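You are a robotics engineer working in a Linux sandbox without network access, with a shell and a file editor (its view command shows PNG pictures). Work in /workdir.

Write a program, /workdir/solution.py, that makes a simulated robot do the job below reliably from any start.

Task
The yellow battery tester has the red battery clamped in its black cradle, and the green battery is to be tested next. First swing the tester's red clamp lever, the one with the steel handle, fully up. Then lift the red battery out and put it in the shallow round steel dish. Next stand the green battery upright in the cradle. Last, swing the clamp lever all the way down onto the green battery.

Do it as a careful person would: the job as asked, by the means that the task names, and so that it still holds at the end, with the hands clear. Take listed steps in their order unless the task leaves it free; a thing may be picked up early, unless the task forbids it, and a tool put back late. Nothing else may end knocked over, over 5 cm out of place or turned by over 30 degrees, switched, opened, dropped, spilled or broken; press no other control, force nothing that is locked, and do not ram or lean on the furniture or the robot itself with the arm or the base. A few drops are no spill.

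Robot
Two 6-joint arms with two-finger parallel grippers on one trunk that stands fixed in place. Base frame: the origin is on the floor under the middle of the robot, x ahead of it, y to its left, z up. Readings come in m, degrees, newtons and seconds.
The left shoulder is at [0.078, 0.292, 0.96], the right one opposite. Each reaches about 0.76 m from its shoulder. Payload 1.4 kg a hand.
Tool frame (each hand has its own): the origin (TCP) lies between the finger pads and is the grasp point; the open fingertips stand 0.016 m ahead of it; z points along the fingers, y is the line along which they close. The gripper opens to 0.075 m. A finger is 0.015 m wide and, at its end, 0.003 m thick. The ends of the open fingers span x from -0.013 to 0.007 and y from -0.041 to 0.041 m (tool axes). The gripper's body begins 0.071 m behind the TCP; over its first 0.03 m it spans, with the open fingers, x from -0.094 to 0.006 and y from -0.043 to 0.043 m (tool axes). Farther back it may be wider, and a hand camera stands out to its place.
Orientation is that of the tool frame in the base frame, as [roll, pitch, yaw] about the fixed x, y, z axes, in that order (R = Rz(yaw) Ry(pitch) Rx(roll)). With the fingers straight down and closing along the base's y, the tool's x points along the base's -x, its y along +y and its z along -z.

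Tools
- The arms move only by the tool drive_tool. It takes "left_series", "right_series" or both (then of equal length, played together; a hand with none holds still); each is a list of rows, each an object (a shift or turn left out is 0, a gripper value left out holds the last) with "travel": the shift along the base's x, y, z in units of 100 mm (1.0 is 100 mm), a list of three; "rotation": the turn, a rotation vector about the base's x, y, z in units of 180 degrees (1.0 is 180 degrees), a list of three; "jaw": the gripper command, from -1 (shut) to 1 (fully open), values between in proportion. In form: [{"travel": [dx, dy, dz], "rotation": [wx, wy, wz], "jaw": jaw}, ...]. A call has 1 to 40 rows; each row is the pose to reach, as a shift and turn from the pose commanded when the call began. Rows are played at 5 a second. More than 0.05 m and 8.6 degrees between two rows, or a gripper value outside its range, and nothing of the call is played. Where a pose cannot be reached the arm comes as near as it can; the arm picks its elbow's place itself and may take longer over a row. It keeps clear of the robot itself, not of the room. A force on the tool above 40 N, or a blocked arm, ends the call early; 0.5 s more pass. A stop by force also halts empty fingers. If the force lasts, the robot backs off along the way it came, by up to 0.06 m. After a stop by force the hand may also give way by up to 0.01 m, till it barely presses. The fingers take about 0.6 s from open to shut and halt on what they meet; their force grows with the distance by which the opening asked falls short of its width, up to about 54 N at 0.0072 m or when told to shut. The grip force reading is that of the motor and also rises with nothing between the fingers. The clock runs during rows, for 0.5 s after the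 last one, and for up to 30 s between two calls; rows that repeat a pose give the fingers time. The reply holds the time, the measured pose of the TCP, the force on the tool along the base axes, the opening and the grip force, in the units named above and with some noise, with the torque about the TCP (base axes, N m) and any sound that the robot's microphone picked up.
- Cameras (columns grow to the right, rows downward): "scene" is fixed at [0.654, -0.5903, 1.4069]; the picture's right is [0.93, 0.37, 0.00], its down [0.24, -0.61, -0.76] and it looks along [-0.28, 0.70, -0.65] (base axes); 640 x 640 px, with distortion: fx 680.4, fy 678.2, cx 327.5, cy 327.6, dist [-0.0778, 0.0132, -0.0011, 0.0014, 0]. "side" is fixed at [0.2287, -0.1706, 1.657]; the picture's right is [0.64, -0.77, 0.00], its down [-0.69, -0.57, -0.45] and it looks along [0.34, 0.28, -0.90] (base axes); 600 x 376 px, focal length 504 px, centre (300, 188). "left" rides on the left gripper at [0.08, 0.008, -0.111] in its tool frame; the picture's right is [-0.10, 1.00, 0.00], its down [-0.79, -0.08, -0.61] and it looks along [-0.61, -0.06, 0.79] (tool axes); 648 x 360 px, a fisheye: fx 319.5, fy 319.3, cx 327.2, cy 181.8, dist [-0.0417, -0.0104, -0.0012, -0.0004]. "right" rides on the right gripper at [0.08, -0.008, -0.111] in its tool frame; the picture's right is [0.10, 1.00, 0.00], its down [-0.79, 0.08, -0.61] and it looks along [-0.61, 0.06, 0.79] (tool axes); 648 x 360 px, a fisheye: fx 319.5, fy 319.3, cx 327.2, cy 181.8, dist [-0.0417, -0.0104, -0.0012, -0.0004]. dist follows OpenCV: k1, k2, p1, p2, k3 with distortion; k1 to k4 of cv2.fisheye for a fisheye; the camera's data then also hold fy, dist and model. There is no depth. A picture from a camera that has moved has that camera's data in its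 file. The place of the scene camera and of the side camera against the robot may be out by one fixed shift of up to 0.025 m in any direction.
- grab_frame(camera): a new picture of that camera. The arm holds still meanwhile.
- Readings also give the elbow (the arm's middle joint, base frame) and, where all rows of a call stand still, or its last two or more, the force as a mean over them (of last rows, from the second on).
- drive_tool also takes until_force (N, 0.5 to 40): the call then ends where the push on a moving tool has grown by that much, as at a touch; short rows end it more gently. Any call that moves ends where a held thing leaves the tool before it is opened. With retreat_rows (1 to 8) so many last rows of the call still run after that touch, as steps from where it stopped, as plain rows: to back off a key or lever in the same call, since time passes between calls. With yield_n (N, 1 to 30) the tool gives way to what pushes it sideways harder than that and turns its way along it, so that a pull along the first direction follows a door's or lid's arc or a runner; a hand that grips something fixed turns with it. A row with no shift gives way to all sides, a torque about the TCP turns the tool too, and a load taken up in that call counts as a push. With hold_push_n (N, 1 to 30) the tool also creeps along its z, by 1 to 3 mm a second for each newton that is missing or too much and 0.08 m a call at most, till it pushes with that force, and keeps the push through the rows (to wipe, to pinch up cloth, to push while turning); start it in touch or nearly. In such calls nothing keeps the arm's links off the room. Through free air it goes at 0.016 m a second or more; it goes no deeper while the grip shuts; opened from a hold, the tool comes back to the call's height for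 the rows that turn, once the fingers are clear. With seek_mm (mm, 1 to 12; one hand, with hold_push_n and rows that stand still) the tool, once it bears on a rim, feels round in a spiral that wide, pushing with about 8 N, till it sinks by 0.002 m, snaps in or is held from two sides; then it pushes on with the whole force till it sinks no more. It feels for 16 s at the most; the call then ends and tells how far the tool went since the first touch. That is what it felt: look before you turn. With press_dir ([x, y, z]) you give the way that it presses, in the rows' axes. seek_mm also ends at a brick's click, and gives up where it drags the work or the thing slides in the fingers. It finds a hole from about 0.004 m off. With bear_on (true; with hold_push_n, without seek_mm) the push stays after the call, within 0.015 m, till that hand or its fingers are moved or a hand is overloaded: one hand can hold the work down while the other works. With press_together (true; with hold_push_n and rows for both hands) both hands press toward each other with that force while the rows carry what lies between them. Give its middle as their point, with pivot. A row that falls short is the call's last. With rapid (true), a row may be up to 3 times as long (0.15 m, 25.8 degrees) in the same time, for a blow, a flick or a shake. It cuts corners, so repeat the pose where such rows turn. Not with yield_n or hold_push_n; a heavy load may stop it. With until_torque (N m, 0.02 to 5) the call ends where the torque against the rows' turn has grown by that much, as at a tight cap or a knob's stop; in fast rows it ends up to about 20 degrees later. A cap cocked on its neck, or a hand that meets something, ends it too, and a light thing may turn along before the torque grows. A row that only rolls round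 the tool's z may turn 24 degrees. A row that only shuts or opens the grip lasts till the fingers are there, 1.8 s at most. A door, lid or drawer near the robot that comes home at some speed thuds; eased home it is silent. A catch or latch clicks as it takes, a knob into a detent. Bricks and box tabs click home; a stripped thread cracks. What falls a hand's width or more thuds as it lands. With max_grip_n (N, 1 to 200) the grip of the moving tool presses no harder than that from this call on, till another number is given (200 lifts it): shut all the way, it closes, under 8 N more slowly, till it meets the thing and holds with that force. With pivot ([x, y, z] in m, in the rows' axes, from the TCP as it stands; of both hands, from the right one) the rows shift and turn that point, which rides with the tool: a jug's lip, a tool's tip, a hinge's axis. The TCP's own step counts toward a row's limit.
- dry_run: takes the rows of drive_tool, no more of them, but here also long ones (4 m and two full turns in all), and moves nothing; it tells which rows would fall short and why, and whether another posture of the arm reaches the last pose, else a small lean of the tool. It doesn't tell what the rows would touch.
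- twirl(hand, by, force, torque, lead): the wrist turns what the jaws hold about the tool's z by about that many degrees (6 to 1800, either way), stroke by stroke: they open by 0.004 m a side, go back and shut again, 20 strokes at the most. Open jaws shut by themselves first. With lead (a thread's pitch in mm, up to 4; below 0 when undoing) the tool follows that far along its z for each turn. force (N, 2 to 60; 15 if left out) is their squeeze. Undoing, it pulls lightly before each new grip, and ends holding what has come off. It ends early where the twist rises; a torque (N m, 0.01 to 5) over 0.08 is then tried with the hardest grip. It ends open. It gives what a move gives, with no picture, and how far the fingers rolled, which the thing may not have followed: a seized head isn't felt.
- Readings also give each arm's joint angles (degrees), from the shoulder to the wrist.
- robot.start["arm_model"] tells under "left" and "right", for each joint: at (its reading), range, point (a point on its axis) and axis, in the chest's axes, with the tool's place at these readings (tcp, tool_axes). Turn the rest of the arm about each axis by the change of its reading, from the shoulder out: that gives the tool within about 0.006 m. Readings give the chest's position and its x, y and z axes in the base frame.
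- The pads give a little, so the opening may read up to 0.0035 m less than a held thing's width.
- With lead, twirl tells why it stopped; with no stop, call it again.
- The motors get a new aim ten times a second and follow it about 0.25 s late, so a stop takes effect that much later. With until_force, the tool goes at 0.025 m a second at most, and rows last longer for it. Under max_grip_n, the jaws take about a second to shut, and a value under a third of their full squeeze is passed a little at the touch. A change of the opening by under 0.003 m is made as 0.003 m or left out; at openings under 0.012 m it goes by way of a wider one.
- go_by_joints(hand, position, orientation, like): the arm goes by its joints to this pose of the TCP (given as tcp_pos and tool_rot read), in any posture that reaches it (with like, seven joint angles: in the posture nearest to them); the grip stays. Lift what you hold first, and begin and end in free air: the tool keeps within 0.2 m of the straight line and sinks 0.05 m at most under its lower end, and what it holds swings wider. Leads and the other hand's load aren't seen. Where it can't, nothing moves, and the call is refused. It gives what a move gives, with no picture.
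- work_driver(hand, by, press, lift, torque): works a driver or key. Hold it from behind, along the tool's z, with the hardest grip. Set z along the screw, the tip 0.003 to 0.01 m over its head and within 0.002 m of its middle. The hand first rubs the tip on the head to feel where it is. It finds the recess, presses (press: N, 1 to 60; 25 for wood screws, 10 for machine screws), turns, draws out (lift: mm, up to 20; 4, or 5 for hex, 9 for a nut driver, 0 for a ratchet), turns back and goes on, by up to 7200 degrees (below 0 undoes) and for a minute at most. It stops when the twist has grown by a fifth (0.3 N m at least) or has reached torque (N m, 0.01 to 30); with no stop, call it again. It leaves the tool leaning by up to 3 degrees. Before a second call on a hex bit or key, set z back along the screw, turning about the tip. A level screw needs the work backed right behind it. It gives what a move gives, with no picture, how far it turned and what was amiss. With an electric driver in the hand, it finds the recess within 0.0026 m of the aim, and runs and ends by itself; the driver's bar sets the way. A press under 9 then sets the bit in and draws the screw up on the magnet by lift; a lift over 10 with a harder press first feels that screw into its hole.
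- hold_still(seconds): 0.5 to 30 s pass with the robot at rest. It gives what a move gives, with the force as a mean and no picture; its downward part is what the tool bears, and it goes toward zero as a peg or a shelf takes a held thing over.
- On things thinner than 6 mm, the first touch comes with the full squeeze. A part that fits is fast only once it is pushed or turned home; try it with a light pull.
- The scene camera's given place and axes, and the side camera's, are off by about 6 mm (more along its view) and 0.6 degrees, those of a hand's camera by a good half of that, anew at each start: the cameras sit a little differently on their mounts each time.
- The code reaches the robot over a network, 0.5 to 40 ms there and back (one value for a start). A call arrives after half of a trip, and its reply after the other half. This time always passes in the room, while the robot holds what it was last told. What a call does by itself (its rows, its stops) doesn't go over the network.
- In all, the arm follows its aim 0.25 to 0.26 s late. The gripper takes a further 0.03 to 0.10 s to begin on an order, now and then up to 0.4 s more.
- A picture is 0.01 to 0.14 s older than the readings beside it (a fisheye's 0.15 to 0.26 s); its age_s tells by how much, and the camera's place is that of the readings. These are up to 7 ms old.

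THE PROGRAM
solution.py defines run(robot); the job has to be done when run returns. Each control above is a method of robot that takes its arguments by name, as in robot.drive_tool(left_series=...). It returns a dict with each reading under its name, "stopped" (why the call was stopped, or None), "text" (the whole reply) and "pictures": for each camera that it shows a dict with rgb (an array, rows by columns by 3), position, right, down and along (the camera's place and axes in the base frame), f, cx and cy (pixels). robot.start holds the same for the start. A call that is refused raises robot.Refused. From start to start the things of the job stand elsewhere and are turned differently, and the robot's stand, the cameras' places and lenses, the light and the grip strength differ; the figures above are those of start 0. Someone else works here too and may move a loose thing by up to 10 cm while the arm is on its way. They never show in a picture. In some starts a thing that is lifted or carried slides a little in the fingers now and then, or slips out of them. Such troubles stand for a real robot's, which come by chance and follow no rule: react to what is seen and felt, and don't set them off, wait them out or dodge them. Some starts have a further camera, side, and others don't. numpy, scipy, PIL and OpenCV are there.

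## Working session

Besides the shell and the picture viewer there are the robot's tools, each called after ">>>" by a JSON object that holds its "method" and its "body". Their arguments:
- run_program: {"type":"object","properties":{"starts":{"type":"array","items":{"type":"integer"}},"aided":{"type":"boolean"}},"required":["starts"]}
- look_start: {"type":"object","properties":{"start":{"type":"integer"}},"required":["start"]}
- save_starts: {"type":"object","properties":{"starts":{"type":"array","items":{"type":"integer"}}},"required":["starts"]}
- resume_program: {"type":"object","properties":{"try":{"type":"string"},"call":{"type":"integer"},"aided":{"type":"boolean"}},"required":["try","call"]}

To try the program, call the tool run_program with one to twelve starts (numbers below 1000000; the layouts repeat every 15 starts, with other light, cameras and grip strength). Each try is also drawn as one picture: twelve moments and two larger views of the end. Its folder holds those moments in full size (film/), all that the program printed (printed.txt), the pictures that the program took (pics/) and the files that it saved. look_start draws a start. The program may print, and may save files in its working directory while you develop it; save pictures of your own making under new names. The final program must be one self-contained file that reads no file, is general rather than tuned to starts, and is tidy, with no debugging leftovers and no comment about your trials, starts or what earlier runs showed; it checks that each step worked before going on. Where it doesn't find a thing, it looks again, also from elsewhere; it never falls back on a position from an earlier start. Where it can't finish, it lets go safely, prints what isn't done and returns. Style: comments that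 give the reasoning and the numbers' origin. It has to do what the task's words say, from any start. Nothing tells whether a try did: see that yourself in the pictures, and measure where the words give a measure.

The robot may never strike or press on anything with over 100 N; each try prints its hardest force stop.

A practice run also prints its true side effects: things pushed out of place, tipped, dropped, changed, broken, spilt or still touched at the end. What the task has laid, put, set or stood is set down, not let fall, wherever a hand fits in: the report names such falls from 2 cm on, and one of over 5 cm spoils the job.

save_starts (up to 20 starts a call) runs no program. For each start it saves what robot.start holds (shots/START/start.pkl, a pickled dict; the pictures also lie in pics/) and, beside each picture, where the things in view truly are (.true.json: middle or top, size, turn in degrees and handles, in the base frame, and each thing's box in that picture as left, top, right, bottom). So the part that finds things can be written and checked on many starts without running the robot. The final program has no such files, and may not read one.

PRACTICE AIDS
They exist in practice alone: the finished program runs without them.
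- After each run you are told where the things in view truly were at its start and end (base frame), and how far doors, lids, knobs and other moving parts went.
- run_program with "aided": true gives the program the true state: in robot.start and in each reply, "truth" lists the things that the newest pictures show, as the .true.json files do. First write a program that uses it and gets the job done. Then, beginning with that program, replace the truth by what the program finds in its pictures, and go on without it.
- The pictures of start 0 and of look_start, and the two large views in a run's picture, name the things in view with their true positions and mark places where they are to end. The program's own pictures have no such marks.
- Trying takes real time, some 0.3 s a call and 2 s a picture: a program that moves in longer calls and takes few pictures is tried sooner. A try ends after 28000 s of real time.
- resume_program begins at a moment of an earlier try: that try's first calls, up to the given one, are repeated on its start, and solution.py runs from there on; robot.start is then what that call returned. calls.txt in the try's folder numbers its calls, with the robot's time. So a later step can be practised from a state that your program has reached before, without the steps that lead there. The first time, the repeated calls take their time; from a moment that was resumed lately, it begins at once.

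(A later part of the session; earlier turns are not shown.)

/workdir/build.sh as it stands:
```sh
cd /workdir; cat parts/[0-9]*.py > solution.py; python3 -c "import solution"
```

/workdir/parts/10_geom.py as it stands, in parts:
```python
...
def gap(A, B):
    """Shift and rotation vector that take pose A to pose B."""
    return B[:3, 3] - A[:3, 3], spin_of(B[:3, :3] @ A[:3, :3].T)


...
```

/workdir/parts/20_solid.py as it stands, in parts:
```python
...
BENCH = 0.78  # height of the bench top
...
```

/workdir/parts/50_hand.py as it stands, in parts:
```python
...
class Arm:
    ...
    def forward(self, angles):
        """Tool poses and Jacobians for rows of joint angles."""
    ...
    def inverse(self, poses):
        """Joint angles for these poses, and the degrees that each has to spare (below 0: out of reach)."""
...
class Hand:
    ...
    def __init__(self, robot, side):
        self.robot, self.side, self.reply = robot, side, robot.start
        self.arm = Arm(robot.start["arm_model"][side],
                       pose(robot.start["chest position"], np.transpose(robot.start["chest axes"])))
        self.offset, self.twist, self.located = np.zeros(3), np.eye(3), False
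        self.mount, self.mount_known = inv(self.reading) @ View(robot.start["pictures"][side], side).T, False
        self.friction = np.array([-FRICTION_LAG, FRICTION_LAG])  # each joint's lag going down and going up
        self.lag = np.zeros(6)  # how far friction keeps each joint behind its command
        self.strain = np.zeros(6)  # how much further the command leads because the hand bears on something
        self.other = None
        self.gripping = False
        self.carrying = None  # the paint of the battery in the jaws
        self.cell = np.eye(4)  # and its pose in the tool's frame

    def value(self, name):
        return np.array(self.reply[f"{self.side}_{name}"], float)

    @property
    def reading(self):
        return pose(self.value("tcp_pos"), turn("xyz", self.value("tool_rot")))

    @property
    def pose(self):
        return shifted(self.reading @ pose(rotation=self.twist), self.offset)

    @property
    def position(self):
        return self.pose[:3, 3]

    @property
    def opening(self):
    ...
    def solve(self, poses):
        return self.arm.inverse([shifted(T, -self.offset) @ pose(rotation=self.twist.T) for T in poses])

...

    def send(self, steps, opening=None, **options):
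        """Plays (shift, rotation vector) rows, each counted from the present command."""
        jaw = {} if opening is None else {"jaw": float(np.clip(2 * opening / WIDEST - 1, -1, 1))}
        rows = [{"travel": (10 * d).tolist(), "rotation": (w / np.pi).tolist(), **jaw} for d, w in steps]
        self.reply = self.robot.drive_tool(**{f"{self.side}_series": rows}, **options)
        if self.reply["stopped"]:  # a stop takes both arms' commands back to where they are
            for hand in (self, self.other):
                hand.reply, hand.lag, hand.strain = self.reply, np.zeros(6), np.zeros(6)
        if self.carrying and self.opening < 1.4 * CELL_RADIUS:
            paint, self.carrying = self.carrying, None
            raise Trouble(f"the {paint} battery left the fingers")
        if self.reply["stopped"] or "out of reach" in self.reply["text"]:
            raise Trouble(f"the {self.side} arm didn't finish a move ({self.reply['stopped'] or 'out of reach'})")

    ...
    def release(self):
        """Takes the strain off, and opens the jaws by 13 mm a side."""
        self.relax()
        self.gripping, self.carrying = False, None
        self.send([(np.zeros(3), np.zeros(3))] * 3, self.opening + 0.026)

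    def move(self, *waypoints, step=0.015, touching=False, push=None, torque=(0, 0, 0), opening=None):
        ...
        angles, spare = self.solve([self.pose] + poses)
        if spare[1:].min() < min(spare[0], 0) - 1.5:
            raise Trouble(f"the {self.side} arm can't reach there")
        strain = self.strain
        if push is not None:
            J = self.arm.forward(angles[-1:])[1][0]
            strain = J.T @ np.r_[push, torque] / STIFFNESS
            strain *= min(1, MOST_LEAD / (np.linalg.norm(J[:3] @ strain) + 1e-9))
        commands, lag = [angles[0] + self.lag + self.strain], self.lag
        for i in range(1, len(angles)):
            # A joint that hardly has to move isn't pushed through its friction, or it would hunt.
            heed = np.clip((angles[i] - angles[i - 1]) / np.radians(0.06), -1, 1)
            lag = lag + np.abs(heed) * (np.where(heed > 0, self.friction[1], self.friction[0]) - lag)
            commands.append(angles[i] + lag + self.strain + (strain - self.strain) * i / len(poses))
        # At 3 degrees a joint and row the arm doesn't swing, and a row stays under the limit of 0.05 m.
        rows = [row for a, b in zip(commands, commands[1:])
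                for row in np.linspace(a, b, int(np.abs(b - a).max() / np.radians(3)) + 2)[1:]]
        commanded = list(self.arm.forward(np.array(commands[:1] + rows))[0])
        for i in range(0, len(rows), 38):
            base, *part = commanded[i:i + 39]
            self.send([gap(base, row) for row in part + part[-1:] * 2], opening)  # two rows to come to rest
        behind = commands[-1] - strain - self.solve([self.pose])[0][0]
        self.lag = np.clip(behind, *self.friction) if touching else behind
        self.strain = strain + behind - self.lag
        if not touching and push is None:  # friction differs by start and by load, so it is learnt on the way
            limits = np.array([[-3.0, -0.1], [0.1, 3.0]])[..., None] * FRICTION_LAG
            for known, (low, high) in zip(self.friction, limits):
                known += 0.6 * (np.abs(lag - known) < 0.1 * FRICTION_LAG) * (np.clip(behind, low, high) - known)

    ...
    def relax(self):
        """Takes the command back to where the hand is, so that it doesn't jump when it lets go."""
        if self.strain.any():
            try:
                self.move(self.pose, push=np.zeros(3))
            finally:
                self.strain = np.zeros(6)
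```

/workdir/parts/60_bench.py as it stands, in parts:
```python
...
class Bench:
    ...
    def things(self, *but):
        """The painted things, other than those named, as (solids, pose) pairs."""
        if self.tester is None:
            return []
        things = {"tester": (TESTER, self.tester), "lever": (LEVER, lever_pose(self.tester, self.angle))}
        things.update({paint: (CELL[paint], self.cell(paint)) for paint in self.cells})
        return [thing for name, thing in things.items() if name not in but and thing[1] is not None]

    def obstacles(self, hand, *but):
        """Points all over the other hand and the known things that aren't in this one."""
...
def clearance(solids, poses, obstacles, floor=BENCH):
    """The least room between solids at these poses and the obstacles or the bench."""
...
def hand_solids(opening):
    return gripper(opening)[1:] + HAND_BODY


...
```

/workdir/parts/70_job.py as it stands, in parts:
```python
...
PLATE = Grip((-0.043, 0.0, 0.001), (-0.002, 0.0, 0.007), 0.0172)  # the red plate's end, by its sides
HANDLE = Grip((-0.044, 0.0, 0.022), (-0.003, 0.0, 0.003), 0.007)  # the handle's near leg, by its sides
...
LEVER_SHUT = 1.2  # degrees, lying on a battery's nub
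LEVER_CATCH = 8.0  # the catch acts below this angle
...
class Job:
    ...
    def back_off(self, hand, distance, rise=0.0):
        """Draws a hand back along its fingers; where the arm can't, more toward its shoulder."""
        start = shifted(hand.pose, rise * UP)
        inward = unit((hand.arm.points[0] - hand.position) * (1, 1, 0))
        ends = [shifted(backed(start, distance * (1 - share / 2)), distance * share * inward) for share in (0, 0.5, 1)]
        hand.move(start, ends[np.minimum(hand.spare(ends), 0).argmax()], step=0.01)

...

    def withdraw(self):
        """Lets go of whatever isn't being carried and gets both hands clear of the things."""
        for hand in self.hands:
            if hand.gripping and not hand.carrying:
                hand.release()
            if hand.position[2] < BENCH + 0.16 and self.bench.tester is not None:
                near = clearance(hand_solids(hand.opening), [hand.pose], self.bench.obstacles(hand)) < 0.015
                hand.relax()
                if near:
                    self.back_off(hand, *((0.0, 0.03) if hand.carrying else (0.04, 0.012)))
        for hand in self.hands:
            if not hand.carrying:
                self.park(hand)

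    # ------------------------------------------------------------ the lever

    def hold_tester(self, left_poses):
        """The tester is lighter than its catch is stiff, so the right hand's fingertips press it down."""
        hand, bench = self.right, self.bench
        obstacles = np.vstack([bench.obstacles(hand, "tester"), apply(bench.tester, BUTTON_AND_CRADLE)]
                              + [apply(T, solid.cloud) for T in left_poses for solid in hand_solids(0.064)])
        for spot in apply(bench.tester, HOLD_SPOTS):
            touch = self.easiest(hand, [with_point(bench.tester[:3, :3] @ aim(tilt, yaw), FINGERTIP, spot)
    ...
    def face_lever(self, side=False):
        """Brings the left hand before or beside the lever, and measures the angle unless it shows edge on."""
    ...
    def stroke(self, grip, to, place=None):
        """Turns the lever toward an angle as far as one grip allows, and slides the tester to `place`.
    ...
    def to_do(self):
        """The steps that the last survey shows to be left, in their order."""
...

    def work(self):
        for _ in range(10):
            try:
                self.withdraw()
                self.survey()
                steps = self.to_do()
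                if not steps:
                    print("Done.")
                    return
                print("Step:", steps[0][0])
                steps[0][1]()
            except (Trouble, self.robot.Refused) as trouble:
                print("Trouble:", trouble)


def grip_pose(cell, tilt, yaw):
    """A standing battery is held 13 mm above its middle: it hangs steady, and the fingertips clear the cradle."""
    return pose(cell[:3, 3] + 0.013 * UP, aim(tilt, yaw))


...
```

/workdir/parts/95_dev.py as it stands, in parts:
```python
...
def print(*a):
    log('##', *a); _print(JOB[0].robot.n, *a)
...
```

```bash
cd /workdir; cat parts/30_view.py; cat lv.sh; cat cj.py; ls runs/019 runs/019/*
```

```text
# ---------------------------------------------------------------- pictures


class View:
    """One picture with its lens, its place and a map of each paint's strength."""

    def __init__(self, picture, camera):
        self.camera, self.rgb = camera, np.asarray(picture["rgb"], np.float32)
        axes = np.array([picture["right"], picture["down"], picture["along"]], float).T
        self.T = pose(picture["position"], Rotation.from_matrix(axes).as_matrix())
        self.f = np.array([picture["f"], picture.get("fy", picture["f"])], float)
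        self.centre = np.array([picture["cx"], picture["cy"]], float)
        self.fisheye = picture.get("model") == "fisheye"
        self.dist = np.array(picture.get("dist", np.zeros(5)), float)
        self.size = np.array(self.rgb.shape[1::-1])
        self.blockers = []  # (solids, pose) of what is known to stand in the way

        # Most of the room is grey, so the middling colour of the paler pixels is the cast.
        flat = self.rgb[::4, ::4].reshape(-1, 3)
        top = flat.max(1)
        pale = flat[(top > 50) & (top < 245) & (flat.min(1) > 0.6 * top)]
        if len(pale) > 100:
            self.rgb = self.rgb / np.median(pale / pale.mean(1, keepdims=True), axis=0).astype(np.float32)
        r, g, b = np.moveaxis(cv2.GaussianBlur(self.rgb, (0, 0), 0.6), 2, 0)
        top = np.maximum(np.maximum(r, g), b)
        self.grey = (r + g + b) / 3
        # Differences of channels are linear in a blurred edge's mix, which keeps the edge in place.
        self.paint = {"yellow": np.minimum(r, g) - b, "red": r - np.maximum(g, b),
                      "green": g - np.maximum(r, b), "dark": -self.grey}
        self.mask = {"yellow": (self.paint["yellow"] > 0.33 * top + 5) & (g > 0.68 * r) & (g < 1.1 * r),
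                     "red": self.paint["red"] > 0.36 * top + 5,
                     "green": self.paint["green"] > 0.15 * top + 4}

    def pixels(self, points):
        """Pixels of points given in the camera's axes."""
        x, y, z = np.moveaxis(points, -1, 0)
        k = self.dist
        if self.fisheye:
            r = np.hypot(x, y) + 1e-12
            t = np.minimum(np.arctan2(r, z), 1.5)
            s = t * (1 + t**2 * (k[0] + t**2 * (k[1] + t**2 * (k[2] + t**2 * k[3])))) / r
            u, v = s * x, s * y
        else:
            z = np.maximum(z, 0.5 * np.hypot(x, y) + 1e-9)  # the lens formula folds back far outside
            x, y = x / z, y / z
            r2 = x * x + y * y
            s = 1 + r2 * (k[0] + r2 * (k[1] + r2 * k[4]))
            u = s * x + 2 * k[2] * x * y + k[3] * (r2 + 2 * x * x)
            v = s * y + k[2] * (r2 + 2 * y * y) + 2 * k[3] * x * y
        return np.stack([u, v], -1) * self.f + self.centre

    def rays(self, pixels):
        """Directions of pixels in the camera's axes."""
        K = np.array([[self.f[0], 0, self.centre[0]], [0, self.f[1], self.centre[1]], [0, 0, 1]])
        undistort = cv2.fisheye.undistortPoints if self.fisheye else cv2.undistortPoints
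        flat = undistort(np.asarray(pixels, float).reshape(-1, 1, 2), K, self.dist).reshape(-1, 2)
        return unit(np.c_[flat, np.ones(len(flat))])

    def project(self, points):
        return self.pixels(apply(inv(self.T), points))

    def on_level(self, pixel, height):
        """Where a pixel's ray comes down to that height, or None if it doesn't."""
        ray = self.T[:3, :3] @ self.rays(pixel)[0]
        reach = (height - self.T[2, 3]) / min(ray[2], -1e-9)
        return self.T[:3, 3] + reach * ray if 0.03 < reach < 2.5 else None

    def inside(self, pixels, margin=2):
        ok = ((pixels >= margin) & (pixels <= self.size - 1 - margin)).all(-1)
        if self.fisheye:  # the lens's circle ends at about one focal length from the centre
            ok &= np.linalg.norm((pixels - self.centre) / self.f, axis=-1) < 0.98
        return ok

    def first_hit(self, pieces, pixels):
        """For each pixel the index of the nearest of these (solid, pose) pairs; -1 for none."""
        rays = self.rays(pixels) @ self.T[:3, :3].T
        nearest, index = np.full(len(rays), np.inf), np.full(len(rays), -1)
        for i, (solid, T) in enumerate(pieces):
            depth = solid.depth(apply(inv(T), self.T[:3, 3]), rays @ T[:3, :3])
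            index[depth < nearest] = i
            nearest = np.minimum(nearest, depth)
        return index

    def scene(self, solids, T, others=()):
        return [(s, P) for group, P in [(solids, T), *others, *self.blockers] for s in group]

    def outline(self, solid, T, spacing):
        """Points on a solid's outline: ends of their edge, share along it, pixels, outward normals."""
        corners = apply(inv(self.T) @ T, solid.corners)
        if corners[:, 2].min() < 0.004:
            return None
        a = cv2.convexHull((1000 * corners[:, :2] / corners[:, 2:]).astype(np.float32), returnPoints=False)[:, 0]
        b = np.roll(a, -1)
        ends = np.r_[0, np.cumsum(np.linalg.norm(self.pixels(corners[b]) - self.pixels(corners[a]), axis=1))]
        along = np.arange(spacing / 2, min(ends[-1], 3000), spacing)
        if len(along) < 3:
            return None
        k = np.searchsorted(ends, along) - 1
        share = ((along - ends[k]) / (ends[k + 1] - ends[k]))[:, None]
        a, b = a[k], b[k]
        points = corners[a] + share * (corners[b] - corners[a])
        pixels = self.pixels(points)
        tangent = unit(self.pixels(points + 1e-4 * unit(corners[b] - corners[a])) - pixels)
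        return a, b, share, pixels, np.c_[tangent[:, 1], -tangent[:, 0]]

    def edges(self, solids, T, others=(), spacing=3.0):
        """The paint edges that a thing at T would show: points on it, normals, and the paint inside."""
        pieces = self.scene(solids, T, others)
        paints = np.array([s.paint for s, _ in pieces] + ["room"])
        rows = []
        for i, solid in enumerate(solids):
            line = self.outline(solid, T, spacing) if solid.paint != "unknown" else None
            if line is not None:
                a, b, share, pixels, normals = line
                points = solid.corners[a] + share * (solid.corners[b] - solid.corners[a])
                rows.append(np.c_[np.full(len(a), i), points, pixels, normals][self.inside(pixels, 4)])
        rows = np.vstack(rows) if rows else np.zeros((0, 8))
        if len(rows) == 0:
            return np.zeros((0, 3)), np.zeros((0, 2)), np.array([], str)
        own, points, pixels, normals = rows[:, 0].astype(int), rows[:, 1:4], rows[:, 4:6], rows[:, 6:8]
        probes = np.vstack([pixels + d * normals for d in (-2.5, -0.7, 0.7, 2.5)])
        hits = self.first_hit(pieces, probes).reshape(4, -1)
        deep, inner, outer, far = paints[hits]
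        inner_shows, outer_shows = np.isin(inner, PAINTS), np.isin(outer, PAINTS)
        keep = (hits[1] == own) & (inner != outer) & (deep == inner) & (far == outer) & (outer != "unknown")
        keep &= inner_shows | outer_shows
        normals = np.where(inner_shows[:, None], normals, -normals)
        return points[keep], normals[keep], np.where(inner_shows, inner, outer)[keep]

    def find_edges(self, pixels, normals, paints, reach):
        """Offsets along the normals at which each paint ends, and which of them were found."""
        steps = np.arange(-reach - 3, reach + 3.01, 0.5)
        where = pixels[:, None] + steps[None, :, None] * normals[:, None]
        offsets, found = np.zeros(len(pixels)), np.zeros(len(pixels), bool)
        for paint in set(paints):
            k = np.flatnonzero(paints == paint)
            at = [where[k, :, 1], where[k, :, 0]]
            fall = -gaussian_filter1d(map_coordinates(self.paint[paint], at, order=1, mode="nearest"),
                                      1.4, axis=1, order=1)
            peaks = (fall[:, 6:-6] >= np.maximum(fall[:, 5:-7], fall[:, 7:-5])) & (fall[:, 6:-6] > 1.2)
            worth = peaks * fall[:, 6:-6] * np.exp(-0.5 * (steps[6:-6] / reach) ** 2)
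            if paint in self.mask:  # the paint must show just inside, and should be gone just outside
                shown = map_coordinates(self.mask[paint].astype(np.float32), at, order=1, mode="nearest")
                worth *= (np.maximum(shown[:, 3:-9], shown[:, 1:-11]) > 0.3) * (1.25 - shown[:, 11:-1])
            j, n = worth.argmax(1) + 6, np.arange(len(k))
            before, peak, after = fall[n, j - 1], fall[n, j], fall[n, j + 1]
            bend = np.minimum(before - 2 * peak + after, -1e-6)
            offsets[k] = steps[j] + 0.5 * np.clip(0.5 * (before - after) / bend, -1, 1)
            found[k] = worth.max(1) > 0
        return offsets, found

    def fit(self, solids, guess, slack, others=(), reaches=(14, 10, 7, 5, 3, 3, 2, 2), start=None, spacing=3.0):
        """Pose near `guess` at which a thing's paint edges lie on those of the picture.

        slack: how far the guess may be out, along (m) and about (degrees) the thing's own axes.
        Returns the pose, the share of its edges that are matched, and their number.
        """
        slack = np.r_[slack[:3], np.radians(slack[3:])]
        T = guess if start is None else start
        share = count = 0
        for reach in reaches:
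            points, normals, paints = self.edges(solids, T, others, spacing)
            if len(points) < 8:
                return T, 0.0, 0
            pixels = self.project(apply(T, points))
            offsets, found = self.find_edges(pixels, normals, paints, reach)
            nudges = [pose(d[:3], spin(d[3:])) for d in 1e-5 * np.eye(6)]
            J = np.stack([((self.project(apply(T @ N, points)) - pixels) * normals).sum(1) / 1e-5
                          for N in nudges], 1)
            astray = inv(guess) @ T
            astray = np.r_[astray[:3, 3], spin_of(astray[:3, :3])]
            step, scale = np.zeros(6), max(0.7, reach / 4)
            for _ in range(6):
                # Neighbouring points err together, so each counts as if it were 2 px uncertain.
                weight = found / (1 + ((offsets - J @ step) / scale) ** 2) / max(2.0, scale) ** 2
                step = np.linalg.solve(J.T @ (J * weight[:, None]) + np.diag(slack ** -2),
                                       J.T @ (weight * offsets) - astray / slack ** 2)
            T = T @ pose(step[:3], spin(step[3:]))
            count = int((found & (np.abs(offsets - J @ step) < 1.3)).sum())
            share = count / len(points)
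        return T, share, count

    def draw(self, solids, T, others):
        """The paint that the camera would see about a thing: its box in the picture, paints, and which are its own."""
        lines = [line[3] for line in (self.outline(s, T, 4.0) for s in solids) if line is not None]
        if not lines:
            return None
        low = np.clip(np.vstack(lines).min(0) - 6, 0, self.size).astype(int)
        high = np.clip(np.vstack(lines).max(0) + 7, 0, self.size).astype(int)
        if (high - low).min() < 8:
            return None
        stride = max(1, int(np.sqrt(np.prod(high - low) / 1500)))
        u, v = np.meshgrid(np.arange(low[0], high[0], stride), np.arange(low[1], high[1], stride))
        pieces = self.scene(solids, T, others)
        hits = self.first_hit(pieces, np.c_[u.ravel(), v.ravel()] + (stride - 1) / 2).reshape(u.shape)
        hits = hits.repeat(stride, 0).repeat(stride, 1)[:high[1] - low[1], :high[0] - low[0]]
        paints = np.array([s.paint for s, _ in pieces] + ["room"])[hits]
        return np.s_[low[1]:high[1], low[0]:high[0]], paints, (hits >= 0) & (hits < len(solids))

    def agreement(self, solids, T, others=()):
        """From 0 to 1: how well the patches of paint of a thing at T cover those in the picture."""
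        drawing = self.draw(solids, T, others)
        if drawing is None:
            return 0.0
        box, paints, own = drawing
        both = either = 0
        for paint in {s.paint for s in solids} & set(self.mask):
            mine, seen = own & (paints == paint), self.mask[paint][box]
            both += (mine & seen).sum()
            either += (mine | (seen & (paints != paint) & (paints != "unknown"))).sum()
        return both / (either + 10)

    def slide(self, solids, T, reach, others=()):
        """Moves a thing across the picture, by up to `reach` pixels, to where its paint is seen."""
        drawing = self.draw(solids, T, others)
        if drawing is None or drawing[2].sum() < 20:
            return T
        (rows, columns), paints, own = drawing
        score = np.zeros((2 * reach + 1,) * 2, np.float32)
        for paint in {s.paint for s in solids} & set(self.mask):
            stencil = np.select([own & (paints == paint), (paints == paint) | (paints == "unknown")], [1, 0], -0.7)
            seen = np.pad(self.mask[paint], reach)[rows.start:rows.stop + 2 * reach,
                                                   columns.start:columns.stop + 2 * reach]
            score += cv2.matchTemplate(seen.astype(np.float32), stencil.astype(np.float32), cv2.TM_CCORR)
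        away = np.hypot(*np.mgrid[-reach:reach + 1, -reach:reach + 1]) / reach
        dv, du = np.unravel_index((score * (1 - 0.15 * away) - away).argmax(), score.shape)
        middle = np.argwhere(own).mean(0)[::-1] + (columns.start, rows.start)
        before, after = self.rays([middle, middle + (du - reach, dv - reach)]) @ self.T[:3, :3].T
        return shifted(T, (after - before) * np.linalg.norm(T[:3, 3] - self.T[:3, 3]))

    def locate(self, solids, guess, slack, others=(), reach=40, spacing=3.0):
        """Like fit, for a guess that may be `reach` pixels out; the best of several beginnings."""
        tries = [self.fit(solids, guess, slack, others, (6, 4, 3, 2, 2), spacing=spacing)]
        if tries[0][1] < 0.9:
            near = self.slide(solids, guess, reach, others)
            sight = near[:3, 3] - self.T[:3, 3]
            for farther in (0, 0.08, -0.08):
                tries.append(self.fit(solids, guess, slack, others, start=shifted(near, farther * sight),
                                      spacing=spacing))
                if tries[-1][1] > 0.85:
                    break
        return max(tries, key=lambda t: t[1] * t[2])

    def cover(self, others):
        """A mask of the pixels that these things and the blockers take up."""
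        mask = np.zeros(self.grey.shape, np.uint8)
        for solid, T in self.scene([], None, others):
            line = self.outline(solid, T, 3.0)
            if line is not None:
                cv2.fillPoly(mask, [line[3].round().astype(np.int32)], 1)
        return cv2.dilate(mask, np.ones((5, 5), np.uint8))

# sh lv.sh RUN FROM TO : compact lever-phase log
python - "$@" <<'P'
import sys,re
run,a,b=sys.argv[1],int(sys.argv[2]),int(sys.argv[3]);n=0;last=''
for l in open(f'/workdir/runs/{run}/log.txt'):
    l=l.rstrip();m=re.match(r'\s*(?:SURVEY )?(\d+) ',l)
    if m:n=int(m.group(1))
    if not a<=n<=b: continue
    l=re.sub(r' B\[.*','',l); l=re.sub(r'\s+',' ',l)
    if 'lever right None' in l or 'face_lever' in l or 'leave_lever' in l: continue
    m=re.search(r' TES.*',l)
    if m:
        if m.group(0)==last: l=l[:m.start()]
        last=m.group(0)
    if ' move ' in l and len(sys.argv)<5:
        if 'op 74' in l or 'op 75' in l or 'op 35' in l or 'op 36' in l: continue
    print(l[:190])
P
import sys, pickle, numpy as np
np.set_printoptions(suppress=True, precision=1, linewidth=200)
run=sys.argv[1]; a,b=int(sys.argv[2]),int(sys.argv[3])
st,calls=pickle.load(open(f'runs/{run}/calls.pkl','rb'))
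for n,k,o in calls:
    if a<=n<=b:
        side='left' if 'left_series' in k else 'right'
        rows=k[side+'_series']
        print(n,side,len(rows),'last',np.array(rows[-1]['travel'])*100,np.array(rows[-1]['rotation'])*180,'| pos',np.array(o[side+'_tcp_pos'])*1000,np.array(o[side+'_tool_rot']),'q',np.array(o[side+'_joint angles'])[[0,1,3,4,5,6]],'F',o[side+'_ft_force'],o['stopped'] and o['stopped'][:40])ls: cannot access 'runs/019': No such file or directory
ls: cannot access 'runs/019/*': No such file or directory
```

```bash
cd /workdir; ls runs | tail -20; ls runs/019_* | head -30
```

```text
010_start6
010_start9
011_start0
012_start0
013_start0
014_start6
015_start6
016_start0
016_start13
016_start19
016_start29
017_start0
017_start19
017_start29
017_start6
018_start6
019_start0
019_start28
019_start29
019_start6
runs/019_start0:
calls.pkl
calls.txt
film
film.png
log.txt
pics
printed.txt
solution.py
views.pkl

runs/019_start28:
calls.pkl
calls.txt
film
film.png
log.txt
pics
printed.txt
solution.py
views.pkl

runs/019_start29:
calls.pkl
calls.txt
film
film.png
log.txt
pics
printed.txt
```

```bash
cd /workdir; sh lv.sh 019_start29 30 100 a | cut -c1-170; python cj.py 019_start29 36 56 | cut -c1-220
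```

```text
 30 t79 r move [-24.4 -55. 45.4] err [-1.5 -0.5 -0.7] [-0.1 0.1 0.2] F [-6. -3. 1.] My 0.03 op 0.0 str
 31 right loc tester sh 0.86 n 288 d [ 0.2 -0. 0.1] [ 0. -0. -0.1] LEV 1.2 TES [0.621, 0.019, 0.826] -81.0 t0
 32 t81 r move [-23.8 -55.2 38.7] err [-1. -0.6 2.6] [-0. 0.4 -0.4] F [-5. -4. 2.] My 0.05 op 0.0 str [ 0. 0.4 0. -0.6 0. 0. ]
 33 t82 r move [-24.3 -54.2 37.5] err [-0.6 0.9 -1.2] [ 0.1 -0.1 0.1] F [ 2. -0. 9.] My 0.05 op 0.0 str [0.3 2. 1.1 2. 0.6 0. ]
 34 t83 r move [-25.5 -54.3 35.8] err [-1.2 -0.3 -1.7] [-0.3 0.4 0. ] F [-3. -3. 14.] My -0.01 op 0.0 str [0.8 5.1 2.7 5.1 1.4 0. ]
 > take_lever []
 target tilt 60 yaw -82
 35 t87 l move [ 5.8 34.5 133.7] err [2.3 0.6 2.1] [ 0.2 -0.6 0.1] F [-6. -1. 1.] My -0.01 op 64.1 str
 36 left loc tester sh 0.77 n 102 d [-1.5 7.4 1.1] [ 1.4 -1.3 -0.6] LEV 1.2 TES [0.622, 0.02, 0.826] -81.0 t0
 37 t89 l move [ 5.9 17.2 123.2] err [ 0.4 -1.6 0.6] [ 0.1 -0.1 -0.1] F [-0. -0. 2.] My 0.07 op 64.1 str
 38 left loc tester sh 0.76 n 122 d [-0.9 -3. -0.1] [0.2 0.2 0.1] LEV 1.2
 39 t92 l move [ 9.3 0.4 112.7] err [0.9 0.6 1.1] [ 0.1 -0.2 0. ] F [-6. 2. 0.] My 0.01 op 64.1 str
 40 grip 40.3 F 58.7
 41 t94 l move [ 10.5 0.9 112.4] err [ 0.3 1.1 -0.3] [0.1 0.1 0.1] F [-5. 0. 0.] My -0.36 op 40.3 str [ 0. 0.1 0.1 1.1 -0.4 1. ]
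 42 t96 l move [ 11. 2.1 112.3] err [ 0.1 1.2 -0.3] [ 0. -0.2 0.3] F [-6. -0. 0.] My -0.53 op 40.3 str [ 0. 0.5 -0.5 2.3 -0.7 1.5]
 43 t97 l move [ 11.2 2.3 112.3] err [-0.1 0.2 -0.2] [ 0.1 -0.2 0.1] F [-6. -1. 0.] My -0.60 op 40.3 str [-0. 0.4 -0. 2.4 -0.8 2. ]
 44 t98 l move [ 11.3 2.2 112.4] err [-0.1 -0. -0.1] [0.1 0.1 0. ] F [-5. 0. -0.] My -0.54 op 40.3 str [-0. 0.3 0.3 2.6 -0.9 2.5]
 45 t99 l move [ 11.4 2.2 112.5] err [-0.1 -0. -0.1] [0. 0. 0.2] F [-5. 1. -0.] My -0.54 op 40.3 str [-0. 0.5 0.1 3.5 -1.2 3. ]
 46 t100 l move [ 11.4 2.3 112.7] err [-0.2 0.1 -0. ] [-0.1 0.5 0.3] F [-4. 0. -0.] My -0.41 op 40.0 str [ 0. 0.5 0.5 3.7 -1.1 3.4]
 47 t101 l move [ 7.6 3.4 114.1] err [-4.1 0.5 1.2] [-0.6 2.9 1.4] F [-3. -0. 1.] My -0.21 op 40.0 str [ 0. 0.8 0.5 4.2 -1.3 1.7]
 48 t103 l move [ 4.7 4.7 115. ] err [-3.3 0.8 0.6] [-0.6 2.8 1.4] F [-3. -1. 1.] My -0.27 op 40.0 str [ 0. 0.8 0.6 4.8 -1.5 2.2]
 49 t104 l move [ 1.1 6.1 116.4] err [-3.9 0.8 1.1] [-0.7 3.7 1.9] F [-2. -1. 2.] My -0.28 op 40.0 str [ 0. 0.7 0.7 5.3 -1.6 1.9]
 50 t106 l move [ 2.1 6.3 117.2] err [0.9 0.3 0.8] [ 0.1 -0.4 -0.1] F [-4. 1. 0.] My 0.02 op 40.0 str
 52 t109 l move [ -3.7 41.4 133.8] err [-6.2 -3.3 -4.1] [ 0. 1.8 -0.7] F [ 6. -0. 0.] My -0.02 op 66.1 str
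 > withdraw []
 53 t110 r move [-16.6 -47.3 38.7] err [7.7 8.3 2.9] [ 1.9 -2.1 0.7] F [4. 2. 0.] My -0.05 op 0.0 str
 54 t112 r move [-38.6 -71.7 68.4] err [-2.8 -2.4 -9.5] [-0.7 1.1 0.1] F [ 3. 2. -0.] My -0.05 op 0.0 str
 56 t124 l move [-295.1 415.8 251.1] err [-6.6 -2.6 1.1] [-1.3 -0.1 0.5] F [ 0. -1. -2.] My -0.08 op 66.1 str
 58 t135 r move [-420.5 -412.3 250.2] err [ 1.6 -0. 0.2] [0.3 0.5 0. ] F [-0. 2. -3.] My -0.07 op 0.0 str
 59 scene loc tester sh 0.98 n 289 d [-11.6 3.9 -0. ] [0. 0. 4.5] LEV 13.4
 59 lever scene [13.63, 0.95] LEV 13.4
 59 scene loc red sh 0.98 n 44 d [-0.5 0.1 0.3] [-0. 0.2 0. ]
 59 scene loc green sh 0.00 n 0 d [0. 0. 0.] [0. 0. 0.]
 find_cells scene green [(array([ 44.5, 110.5, 28.7]), np.float64(1.0), np.float64(0.93))]
 59 scene loc green sh 1.00 n 74 d [ 0. -0.1 0. ] [ 0.2 0.3 -0. ]
 59 dish scene [-120.2 -200.7 0. ] 0.72
SURVEY 59 tester [589.4 57.9 780. ] 13.6 lev 13.6 {'red': (array([-0.5, 0.3, 56.4]), 0), 'green': (array([ 44.6, 110.2, 29.1]), 2)} dish [-120.2 -200.7 0. ] cpu 13
 TESTER off home [-17.4 1.6] 13.5
## Step: swing the lever up
 61 t147 l move [-79.9 -1.9 153.1] err [-4.3 -3. -1.9] [-1.7 -0.2 0.2] F [1. 0. 2.] My 0.03 op 75.0 str
 62 left loc tester sh 0.81 n 182 d [ 5.5 -20.1 -2.8] [-6. -1.4 1.3] LEV 13.4 TES [0.613, 0.025, 0.826] -77.0 t0
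 62 lever left [12.62, 0.85] LEV 13.4
 > stroke [102.0]
 > take_lever []
 target tilt 78 yaw -0
 63 t156 l move [-51. -0.1 125. ] err [-6.9 -1.8 -6.1] [-0.3 0.7 -0.6] F [0. 0. 2.] My 0.06 op 31.1 str
 64 t157 l move [-49.6 2.5 122.2] err [-6.2 1. -8.9] [ 0.1 1. -0.2] F [-3. 2. 0.] My -0.01 op 31.1 str
 65 t158 l move [-47. 1.5 126.1] err [-3.4 0.7 -5. ] [ 0.1 0.3 -0. ] F [-3. 3. 1.] My 0.02 op 31.1 str
 66 left loc tester sh 0.63 n 98 d [-5.8 4.6 7.5] [-1.5 -1. 1.6] LEV 13.4
 67 t160 l move [-28.4 -0.3 123.2] err [-2.1 -0.8 -4.2] [-1. 0.3 -0.5] F [-3. 1. 0.] My 0.01 op 31.1 str
 68 t162 l move [-27.6 1.1 124.2] err [-1.6 0.8 -3.2] [-0.3 0.3 0.1] F [-3. 2. 1.] My -0.03 op 31.1 str
 69 t163 l move [-27. 0.4 125.6] err [-0.9 0.2 -1.8] [-0.5 0.2 0.1] F [-2. 2. 0.] My -0.07 op 31.1 str
 70 left loc tester sh 0.62 n 87 d [-1.3 -1. 0.1] [-0.8 1.2 2.1] LEV 13.4
 71 t165 l move [ -5.5 -1.9 122.4] err [-0.4 -2. -0.4] [-1.6 -0.6 -0.5] F [-4. 2. 1.] My -0.04 op 31.1 str
 72 t166 l move [ -6.4 -0.2 119.5] err [-1.6 -0.6 -3.3] [-0. 0.4 -0.2] F [-1. 1. 1.] My 0.00 op 31.1 str
 73 t168 l move [ -4.9 0.4 124.2] err [-0.3 0.4 1.4] [-0.4 -0.2 0. ] F [ 1. -1. -3.] My 0.05 op 31.1 str
 74 grip 7.3 F 59.6
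 75 t177 l move [ 40.6 -8.4 140.2] err [-1. 2.6 -5. ] [-0.4 0. 0.5] F [-9. 4. -2.] My -0.10 op 7.3 str [ 0. 1.7 -4.3 2.6 0. -0.5]
 76 t179 l move [ 24.4 2.9 140.3] err [ 0.3 -0. 0.1] [-0. -0.2 0. ] F [ 8. -5. 6.] My 0.12 op 7.3 str
 78 t182 l move [ -8.1 3.6 162.6] err [-4. 0.2 0.6] [-0.3 0.3 0.1] F [ 6. -4. 2.] My 0.06 op 33.3 str
 79 t185 l move [-76.5 0.1 157.2] err [-1.5 0.1 2.2] [-0.6 -0.3 0.5] F [ 5. -2. 1.] My 0.05 op 75.0 str
 80 scene loc tester sh 0.99 n 294 d [-10.1 4.9 0. ] [0. 0. 4.9] LEV 53.0 TES [0.614, 0.024, 0.826] -85.0 t0
 TESTER off home [-10.1 4.9] 4.9
 81 left loc tester sh 0.80 n 153 d [ 10.4 -11.7 -3. ] [-0. -1.4 -4.5] LEV 53.0 TES [0.614, 0.024, 0.826] -85.0 t0
 81 lever left [51.72, 0.99] LEV 53.0
 > stroke [102.0]
 > take_lever []
 target tilt 78 yaw 0
 82 t194 l move [-37.7 1.5 134.1] err [-2.6 1.3 -2.1] [ 0.5 0.8 -0.4] F [1. 1. 2.] My 0.05 op 40.9 str
 83 left loc tester sh 0.74 n 129 d [-5.5 -0.2 6.7] [-2.1 -1.3 1.5] LEV 53.0
 84 t196 l move [-15.4 -0.5 136.7] err [ 2.2 -0.3 4.3] [-1. -0.9 0.1] F [-5. 2. 2.] My 0.07 op 40.9 str
 85 t197 l move [-21.4 1.9 125. ] err [-4. 1.6 -7.4] [ 1. 1.1 -0.2] F [ 0. -1. 1.] My 0.02 op 40.9 str
 86 t199 l move [-15.9 0. 136.3] err [1.7 0.2 3.9] [-0.5 -0.6 0.2] F [-1. 1. -1.] My 0.03 op 40.9 str
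 87 t200 l move [-20.4 -2. 128.4] err [-2.6 -2.2 -4. ] [ 0.1 0.5 -0.7] F [ 0. -0. 1.] My 0.00 op 40.9 str
 88 t201 l move [-17.2 0.7 136. ] err [0.3 0.7 3.6] [ 0.1 -0.4 0.1] F [ 1. 0. -2.] My 0.06 op 40.9 str
 89 left loc tester sh 0.76 n 109 d [0.6 1.9 2.1] [-0.2 -0.1 -0.2] LEV 53.0
 90 t204 l move [ 3.6 -3. 131.9] err [-0. -3. 4.1] [-0.7 -0.7 -0.5] F [-4. 2. 0.] My -0.03 op 40.9 str
 91 t205 l move [ 4.2 0.4 127.5] err [ 0.3 0.5 -0.3] [0.2 0.1 0.1] F [-3. 1. 1.] My -0.06 op 40.9 str
 92 grip 17.1 F 54.4
 93 t214 l move [ 39.9 -5.8 134.8] err [-2.9 1.6 -5.6] [0.4 0.3 0.3] F [-9. 6. -4.] My -0.10 op 17.1 str [-0.1 1. -3. 1.5 -0.4 0. ]
 94 t216 l move [ 30.6 2.6 134.8] err [ 0.5 -0. -0. ] [ 0. -0.1 0.1] F [ 8. -4. 4.] My 0.12 op 17.1 str
 96 t219 l move [ 3.7 2.3 166.3] err [-0.4 0.3 7.1] [-0.2 -0.8 0.2] F [ 7. -4. 2.] My 0.04 op 43.1 str
 97 t223 l move [-74.3 -1.5 163.2] err [ 0.7 -1.5 8.2] [-0.3 -0.8 0.2] F [ 5. -2. 1.] My 0.11 op 75.0 str
 98 t224 l move [-74.7 0.7 156.6] err [0.3 0.7 1.6] [ 0. -0.5 0. ] F [-2. -1. 0.] My 0.02 op 75.0 str
 99 scene loc tester sh 0.94 n 284 d [-13. 4.6 -0. ] [-0. -0. 2.4] LEV 92.8 TES [0.609, 0.023, 0.826] -88.0 t0
 TESTER off home [-13. 4.6] 2.4
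 100 left loc tester sh 0.87 n 144 d [ 5.6 -4.1 -10.2] [ 0.9 1.1 -2.5] LEV 92.8 TES [0.609, 0.023, 0.826] -88.0 t0
 100 lever left [92.69, 0.98] LEV 92.8
 > stroke [102.0]
 > take_lever []
 target tilt 78 yaw 0
37 left 4 last [ -3.5 -12.6 -13.5] [ 2.  -0.4 -0.5] | pos [594.4  75.4 914.1] [173.5  62.4 101. ] q [ 12.   45.1  73.3  17.3  40.  -41.6] F [-0.4, -0.5, 1.7] None
39 left 7 last [  7.9 -21.7  -5.7] [-0.2 -0.4  0.3] | pos [599.9  55.9 903.6] [173.6  62.2 101.3] q [ 14.   47.9  70.9  15.4  41.6 -39.4] F [-6.5, 1.5, 0.4] None
40 left 3 last [0. 0. 0.] [0. 0. 0.] | pos [600.5  55.5 903.4] [173.5  62.4 101.1] q [ 14.   48.1  70.7  15.3  41.5 -39.4] F [-6.7, 1.5, -0.8] None
41 left 4 last [-8.7  2.5 -5.3] [-0.4  4.1  0. ] | pos [601.   56.6 903.3] [174.7  62.3 102.3] q [ 13.9  48.3  70.2  15.8  41.4 -39.1] F [-4.6, 0.1, 0.4] None
42 left 3 last [-1.9  1.4 -1.9] [-0.1  1.7  0.3] | pos [601.3  57.8 903.2] [175.3  62.3 103.1] q [ 13.8  48.4  70.   16.1  41.4 -38.9] F [-6.4, -0.1, 0.0] None
43 left 3 last [-2.2  1.3 -1.9] [-0.1  1.4  0.4] | pos [601.4  58.  903.2] [176.   62.2 103.8] q [ 13.7  48.6  69.7  16.4  41.4 -38.7] F [-5.7, -0.7, 0.3] None
44 left 3 last [-2.4  0.4 -1.7] [-0.1  1.4  0.2] | pos [601.5  58.  903.3] [177.2  62.  104.9] q [ 13.7  48.9  68.7  17.5  41.3 -38.6] F [-5.4, 0.1, -0.4] None
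45 left 3 last [-2.5  0.  -1.5] [-0.   1.7  0.2] | pos [601.6  58.  903.4] [178.3  61.9 106.1] q [ 13.7  49.1  68.3  18.   41.3 -38.2] F [-4.6, 0.9, -0.3] None
46 left 3 last [-2.5  0.  -1.5] [-0.1  1.6  0.4] | pos [601.6  58.1 903.6] [-179.5   61.8  108.3] q [ 13.6  49.5  67.4  18.9  41.2 -37.5] F [-4.5, 0.1, -0.3] None
47 left 3 last [-2.6  0.1 -1.1] [-0.3  2.1  0.4] | pos [597.7  58.6 905. ] [-172.4   61.2  115.9] q [ 13.5  49.5  66.7  20.6  41.  -34.6] F [-2.8, -0.5, 1.1] None
48 left 4 last [-6.5  0.4  0.8] [-0.6  4.5  1.6] | pos [594.6  59.4 905.9] [-165.8   60.2  123.1] q [ 13.4  49.7  66.   21.9  40.8 -31.6] F [-2.8, -1.0, 1.3] None
49 left 4 last [-5.7  0.7  0.4] [-0.6  4.4  1.7] | pos [590.9  60.2 907.3] [-158.3   58.3  131.4] q [ 13.1  50.   64.7  24.   40.5 -28. ] F [-2.5, -1.2, 1.7] None
50 left 4 last [23.4 -1.1 15.7] [ 0.1 -8.4  0. ] | pos [591.8  60.5 908.1] [-158.9   58.5  130.8] q [ 13.1  50.   64.7  23.8  40.6 -28.2] F [-3.7, 1.1, 0.5] None
51 left 3 last [0. 0. 0.] [0. 0. 0.] | pos [596.   64.7 908. ] [-160.7   58.8  129.9] q [ 12.8  50.   64.7  23.2  41.2 -28.5] F [-3.0, 1.2, 1.0] None
52 left 7 last [-11.4  35.3  30.4] [ 0.1 -0.2  0.1] | pos [580.5  94.3 924.7] [-158.1   57.6  131.4] q [  9.7  46.   66.9  30.1  38.6 -32.7] F [6.3, -0.4, 0.5] None
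53 right 4 last [48.2 18.5 73.8] [  6.7 -11.1  -0. ] | pos [591.1  11.7 817. ] [-176.    47.4 -113.6] q [ 25.6  59.3  62.4  16.6  64.8 -29.2] F [3.5, 2.4, 0.5] None
54 right 9 last [ -7.5 -18.   51.2] [ 2.2 -2.5  1.2] | pos [573.3 -15.9 846.7] [-177.    46.3 -114.2] q [ 23.7  50.7  70.8  18.9  63.6 -31.1] F [3.4, 2.5, -0.5] None
55 left 40 last [-292.9  273.9   99.3] [25.8 30.8 65.6] | pos [ 286.6  367.5 1027.9] [-174.    21.5 -171.9] q [-21.8 -15.6 107.1  68.9  79.2 -13. ] F [-0.1, -0.3, -2.0] None
56 left 9 last [-54.1  48.9  13.9] [ 5.   5.7 12.3] | pos [ 233.1  417.4 1042. ] [ 179.4   17.1 -161.8] q [-34.1 -17.7 104.6  76.5  86.  -15.3] F [0.3, -0.9, -2.0] None
```

```bash
cd /workdir; mkdir -p old/v4; cp parts/*.py old/v4/; python - <<'P'
import re
p='parts/50_hand.py'; s=open(p).read()
s=s.replace('''        self.lag = np.zeros(6)  # how far friction keeps each joint behind its command
        self.strain = np.zeros(6)  # how much further the command leads because the hand bears on something
''','''        self.command = self.angles  # where the joints were last told to be
        self.strain = np.zeros(6)  # how far of that is a lead that makes the hand bear on something
''')
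s=s.replace('''    @property
    def opening(self):''','''    @property
    def angles(self):
        return self.arm.inverse([self.reading])[0][0]

    @property
    def opening(self):''')
s=s.replace('''        self.reply = self.robot.drive_tool(**{f"{self.side}_series": rows}, **options)
        if self.reply["stopped"]:  # a stop takes both arms' commands back to where they are
            for hand in (self, self.other):
                hand.reply, hand.lag, hand.strain = self.reply, np.zeros(6), np.zeros(6)
''','''        self.reply = self.other.reply = self.robot.drive_tool(**{f"{self.side}_series": rows})
        short = "out of reach" in self.reply["text"]
        for hand in (self, self.other):
            if self.reply["stopped"] or short and hand is self:  # the command is then back where the arm is
                hand.command, hand.strain = hand.angles, np.zeros(6)
''')
s=s.replace('''def send(self, steps, opening=None, **options):''','''def send(self, steps, opening=None):''')
s=s.replace('''        if self.reply["stopped"] or "out of reach" in self.reply["text"]:''','''        if self.reply["stopped"] or short:''')
s=s.replace('''        commands, lag = [angles[0] + self.lag + self.strain], self.lag
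''','''        commands, lag = [self.command], self.command - self.strain - angles[0]
''')
s=s.replace('''        rows = [row for a, b in zip(commands, commands[1:])
                for row in np.linspace(a, b, int(np.abs(b - a).max() / np.radians(3)) + 2)[1:]]
        commanded = list(self.arm.forward(np.array(commands[:1] + rows))[0])
        for i in range(0, len(rows), 38):
            base, *part = commanded[i:i + 39]
            self.send([gap(base, row) for row in part + part[-1:] * 2], opening)  # two rows to come to rest
        behind = commands[-1] - strain - self.solve([self.pose])[0][0]
        self.lag = np.clip(behind, *self.friction) if touching else behind
        self.strain = strain + behind - self.lag
''','''        rows = [row for a, b in zip(commands, commands[1:])
                for row in np.linspace(a, b, int(np.abs(b - a).max() / np.radians(3)) + 2)[1:]]
        for i in range(0, len(rows), 38):
            base, *part = self.arm.forward(np.array([self.command] + rows[i:i + 38]))[0]
            self.command = rows[i:i + 38][-1]
            self.send([gap(base, row) for row in part + part[-1:] * 2], opening)  # two rows to come to rest
        behind = self.command - strain - self.angles
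        self.strain = strain + touching * (behind - np.clip(behind, *self.friction))
''')
open(p,'w').write(s)

p='parts/70_job.py'; s=open(p).read()
old=s[s.index('    def withdraw(self):'):s.index('    # ------------------------------------------------------------ the lever')]
new='''    def get_clear(self, hand):
        if hand.gripping and not hand.carrying:
            hand.release()
        if hand.position[2] < BENCH + 0.16 and self.bench.tester is not None:
            near = clearance(hand_solids(hand.opening), [hand.pose], self.bench.obstacles(hand)) < 0.015
            hand.relax()
            if near:
                self.back_off(hand, *((0.0, 0.03) if hand.carrying else (0.04, 0.012)))

    def withdraw(self):
        """Lets go of whatever isn't being carried and gets both hands clear of the things."""
        for hand in self.hands:
            self.attempt(self.get_clear, hand)
        for hand in self.hands:
            if not hand.carrying and not self.attempt(self.park, hand):
                self.attempt(self.back_off, hand, 0.04, 0.03)
                self.attempt(self.park, hand)

'''
s=s.replace(old,new)
old=s[s.index('    def work(self):'):s.index('def grip_pose')]
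new='''    def attempt(self, step, *args):
        """Runs a step and returns whether it worked; if not, says what was seen."""
        try:
            step(*args)
            return True
        except (Trouble, self.robot.Refused) as trouble:
            print("Trouble:", trouble)
            return False

    def work(self):
        for _ in range(14):
            self.withdraw()
            if self.attempt(self.survey):
                steps = self.to_do()
                if not steps:
                    print("Done.")
                    return
                print("Step:", steps[0][0])
                self.attempt(steps[0][1])


'''
s=s.replace(old,new)
s=s.replace('''        for _ in range(6):
            if bench.angle > LEVER_CATCH + 3:
                self.face_lever()
                self.stroke(*((PLATE, 25) if bench.angle > 45 else (HANDLE, LEVER_SHUT - 3)))
''','''        for _ in range(6):
            if bench.angle > LEVER_CATCH + 3:
                self.face_lever()
            if bench.angle > LEVER_CATCH + 3:
                self.stroke(*((PLATE, 25) if bench.angle > 45 else (HANDLE, LEVER_SHUT - 3)))
''')
open(p,'w').write(s)
P
sh build.sh; grep -n "\.lag" parts/*.py t_plan.py; timeout 500 python t_plan.py - 1 0 6 2>&1 | tail
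```

```text
0 0  T [0.6  0.07] G [0.   0.09] D [ 0.51 -0.18] l50/-22 l45/-13 [52/35 y-54] S-77(0,0)/72>15 H78>49 P78>84 P78>100 P42>65 P42>30 H42>7 S-87(0,0)/78>1 minspare 1  [] 0 Done. 5s
6 0  T [0.45 0.12] G [-0.07 -0.01] D [ 0.29 -0.15] l45/-10 l45/-31 [52/35 y-54] S-87(0,0)/65>15 H78>78 P72>100 P12>36 H36>7 S-87(0,0)/65>1 minspare 1  [] 0 Done. 4s
```

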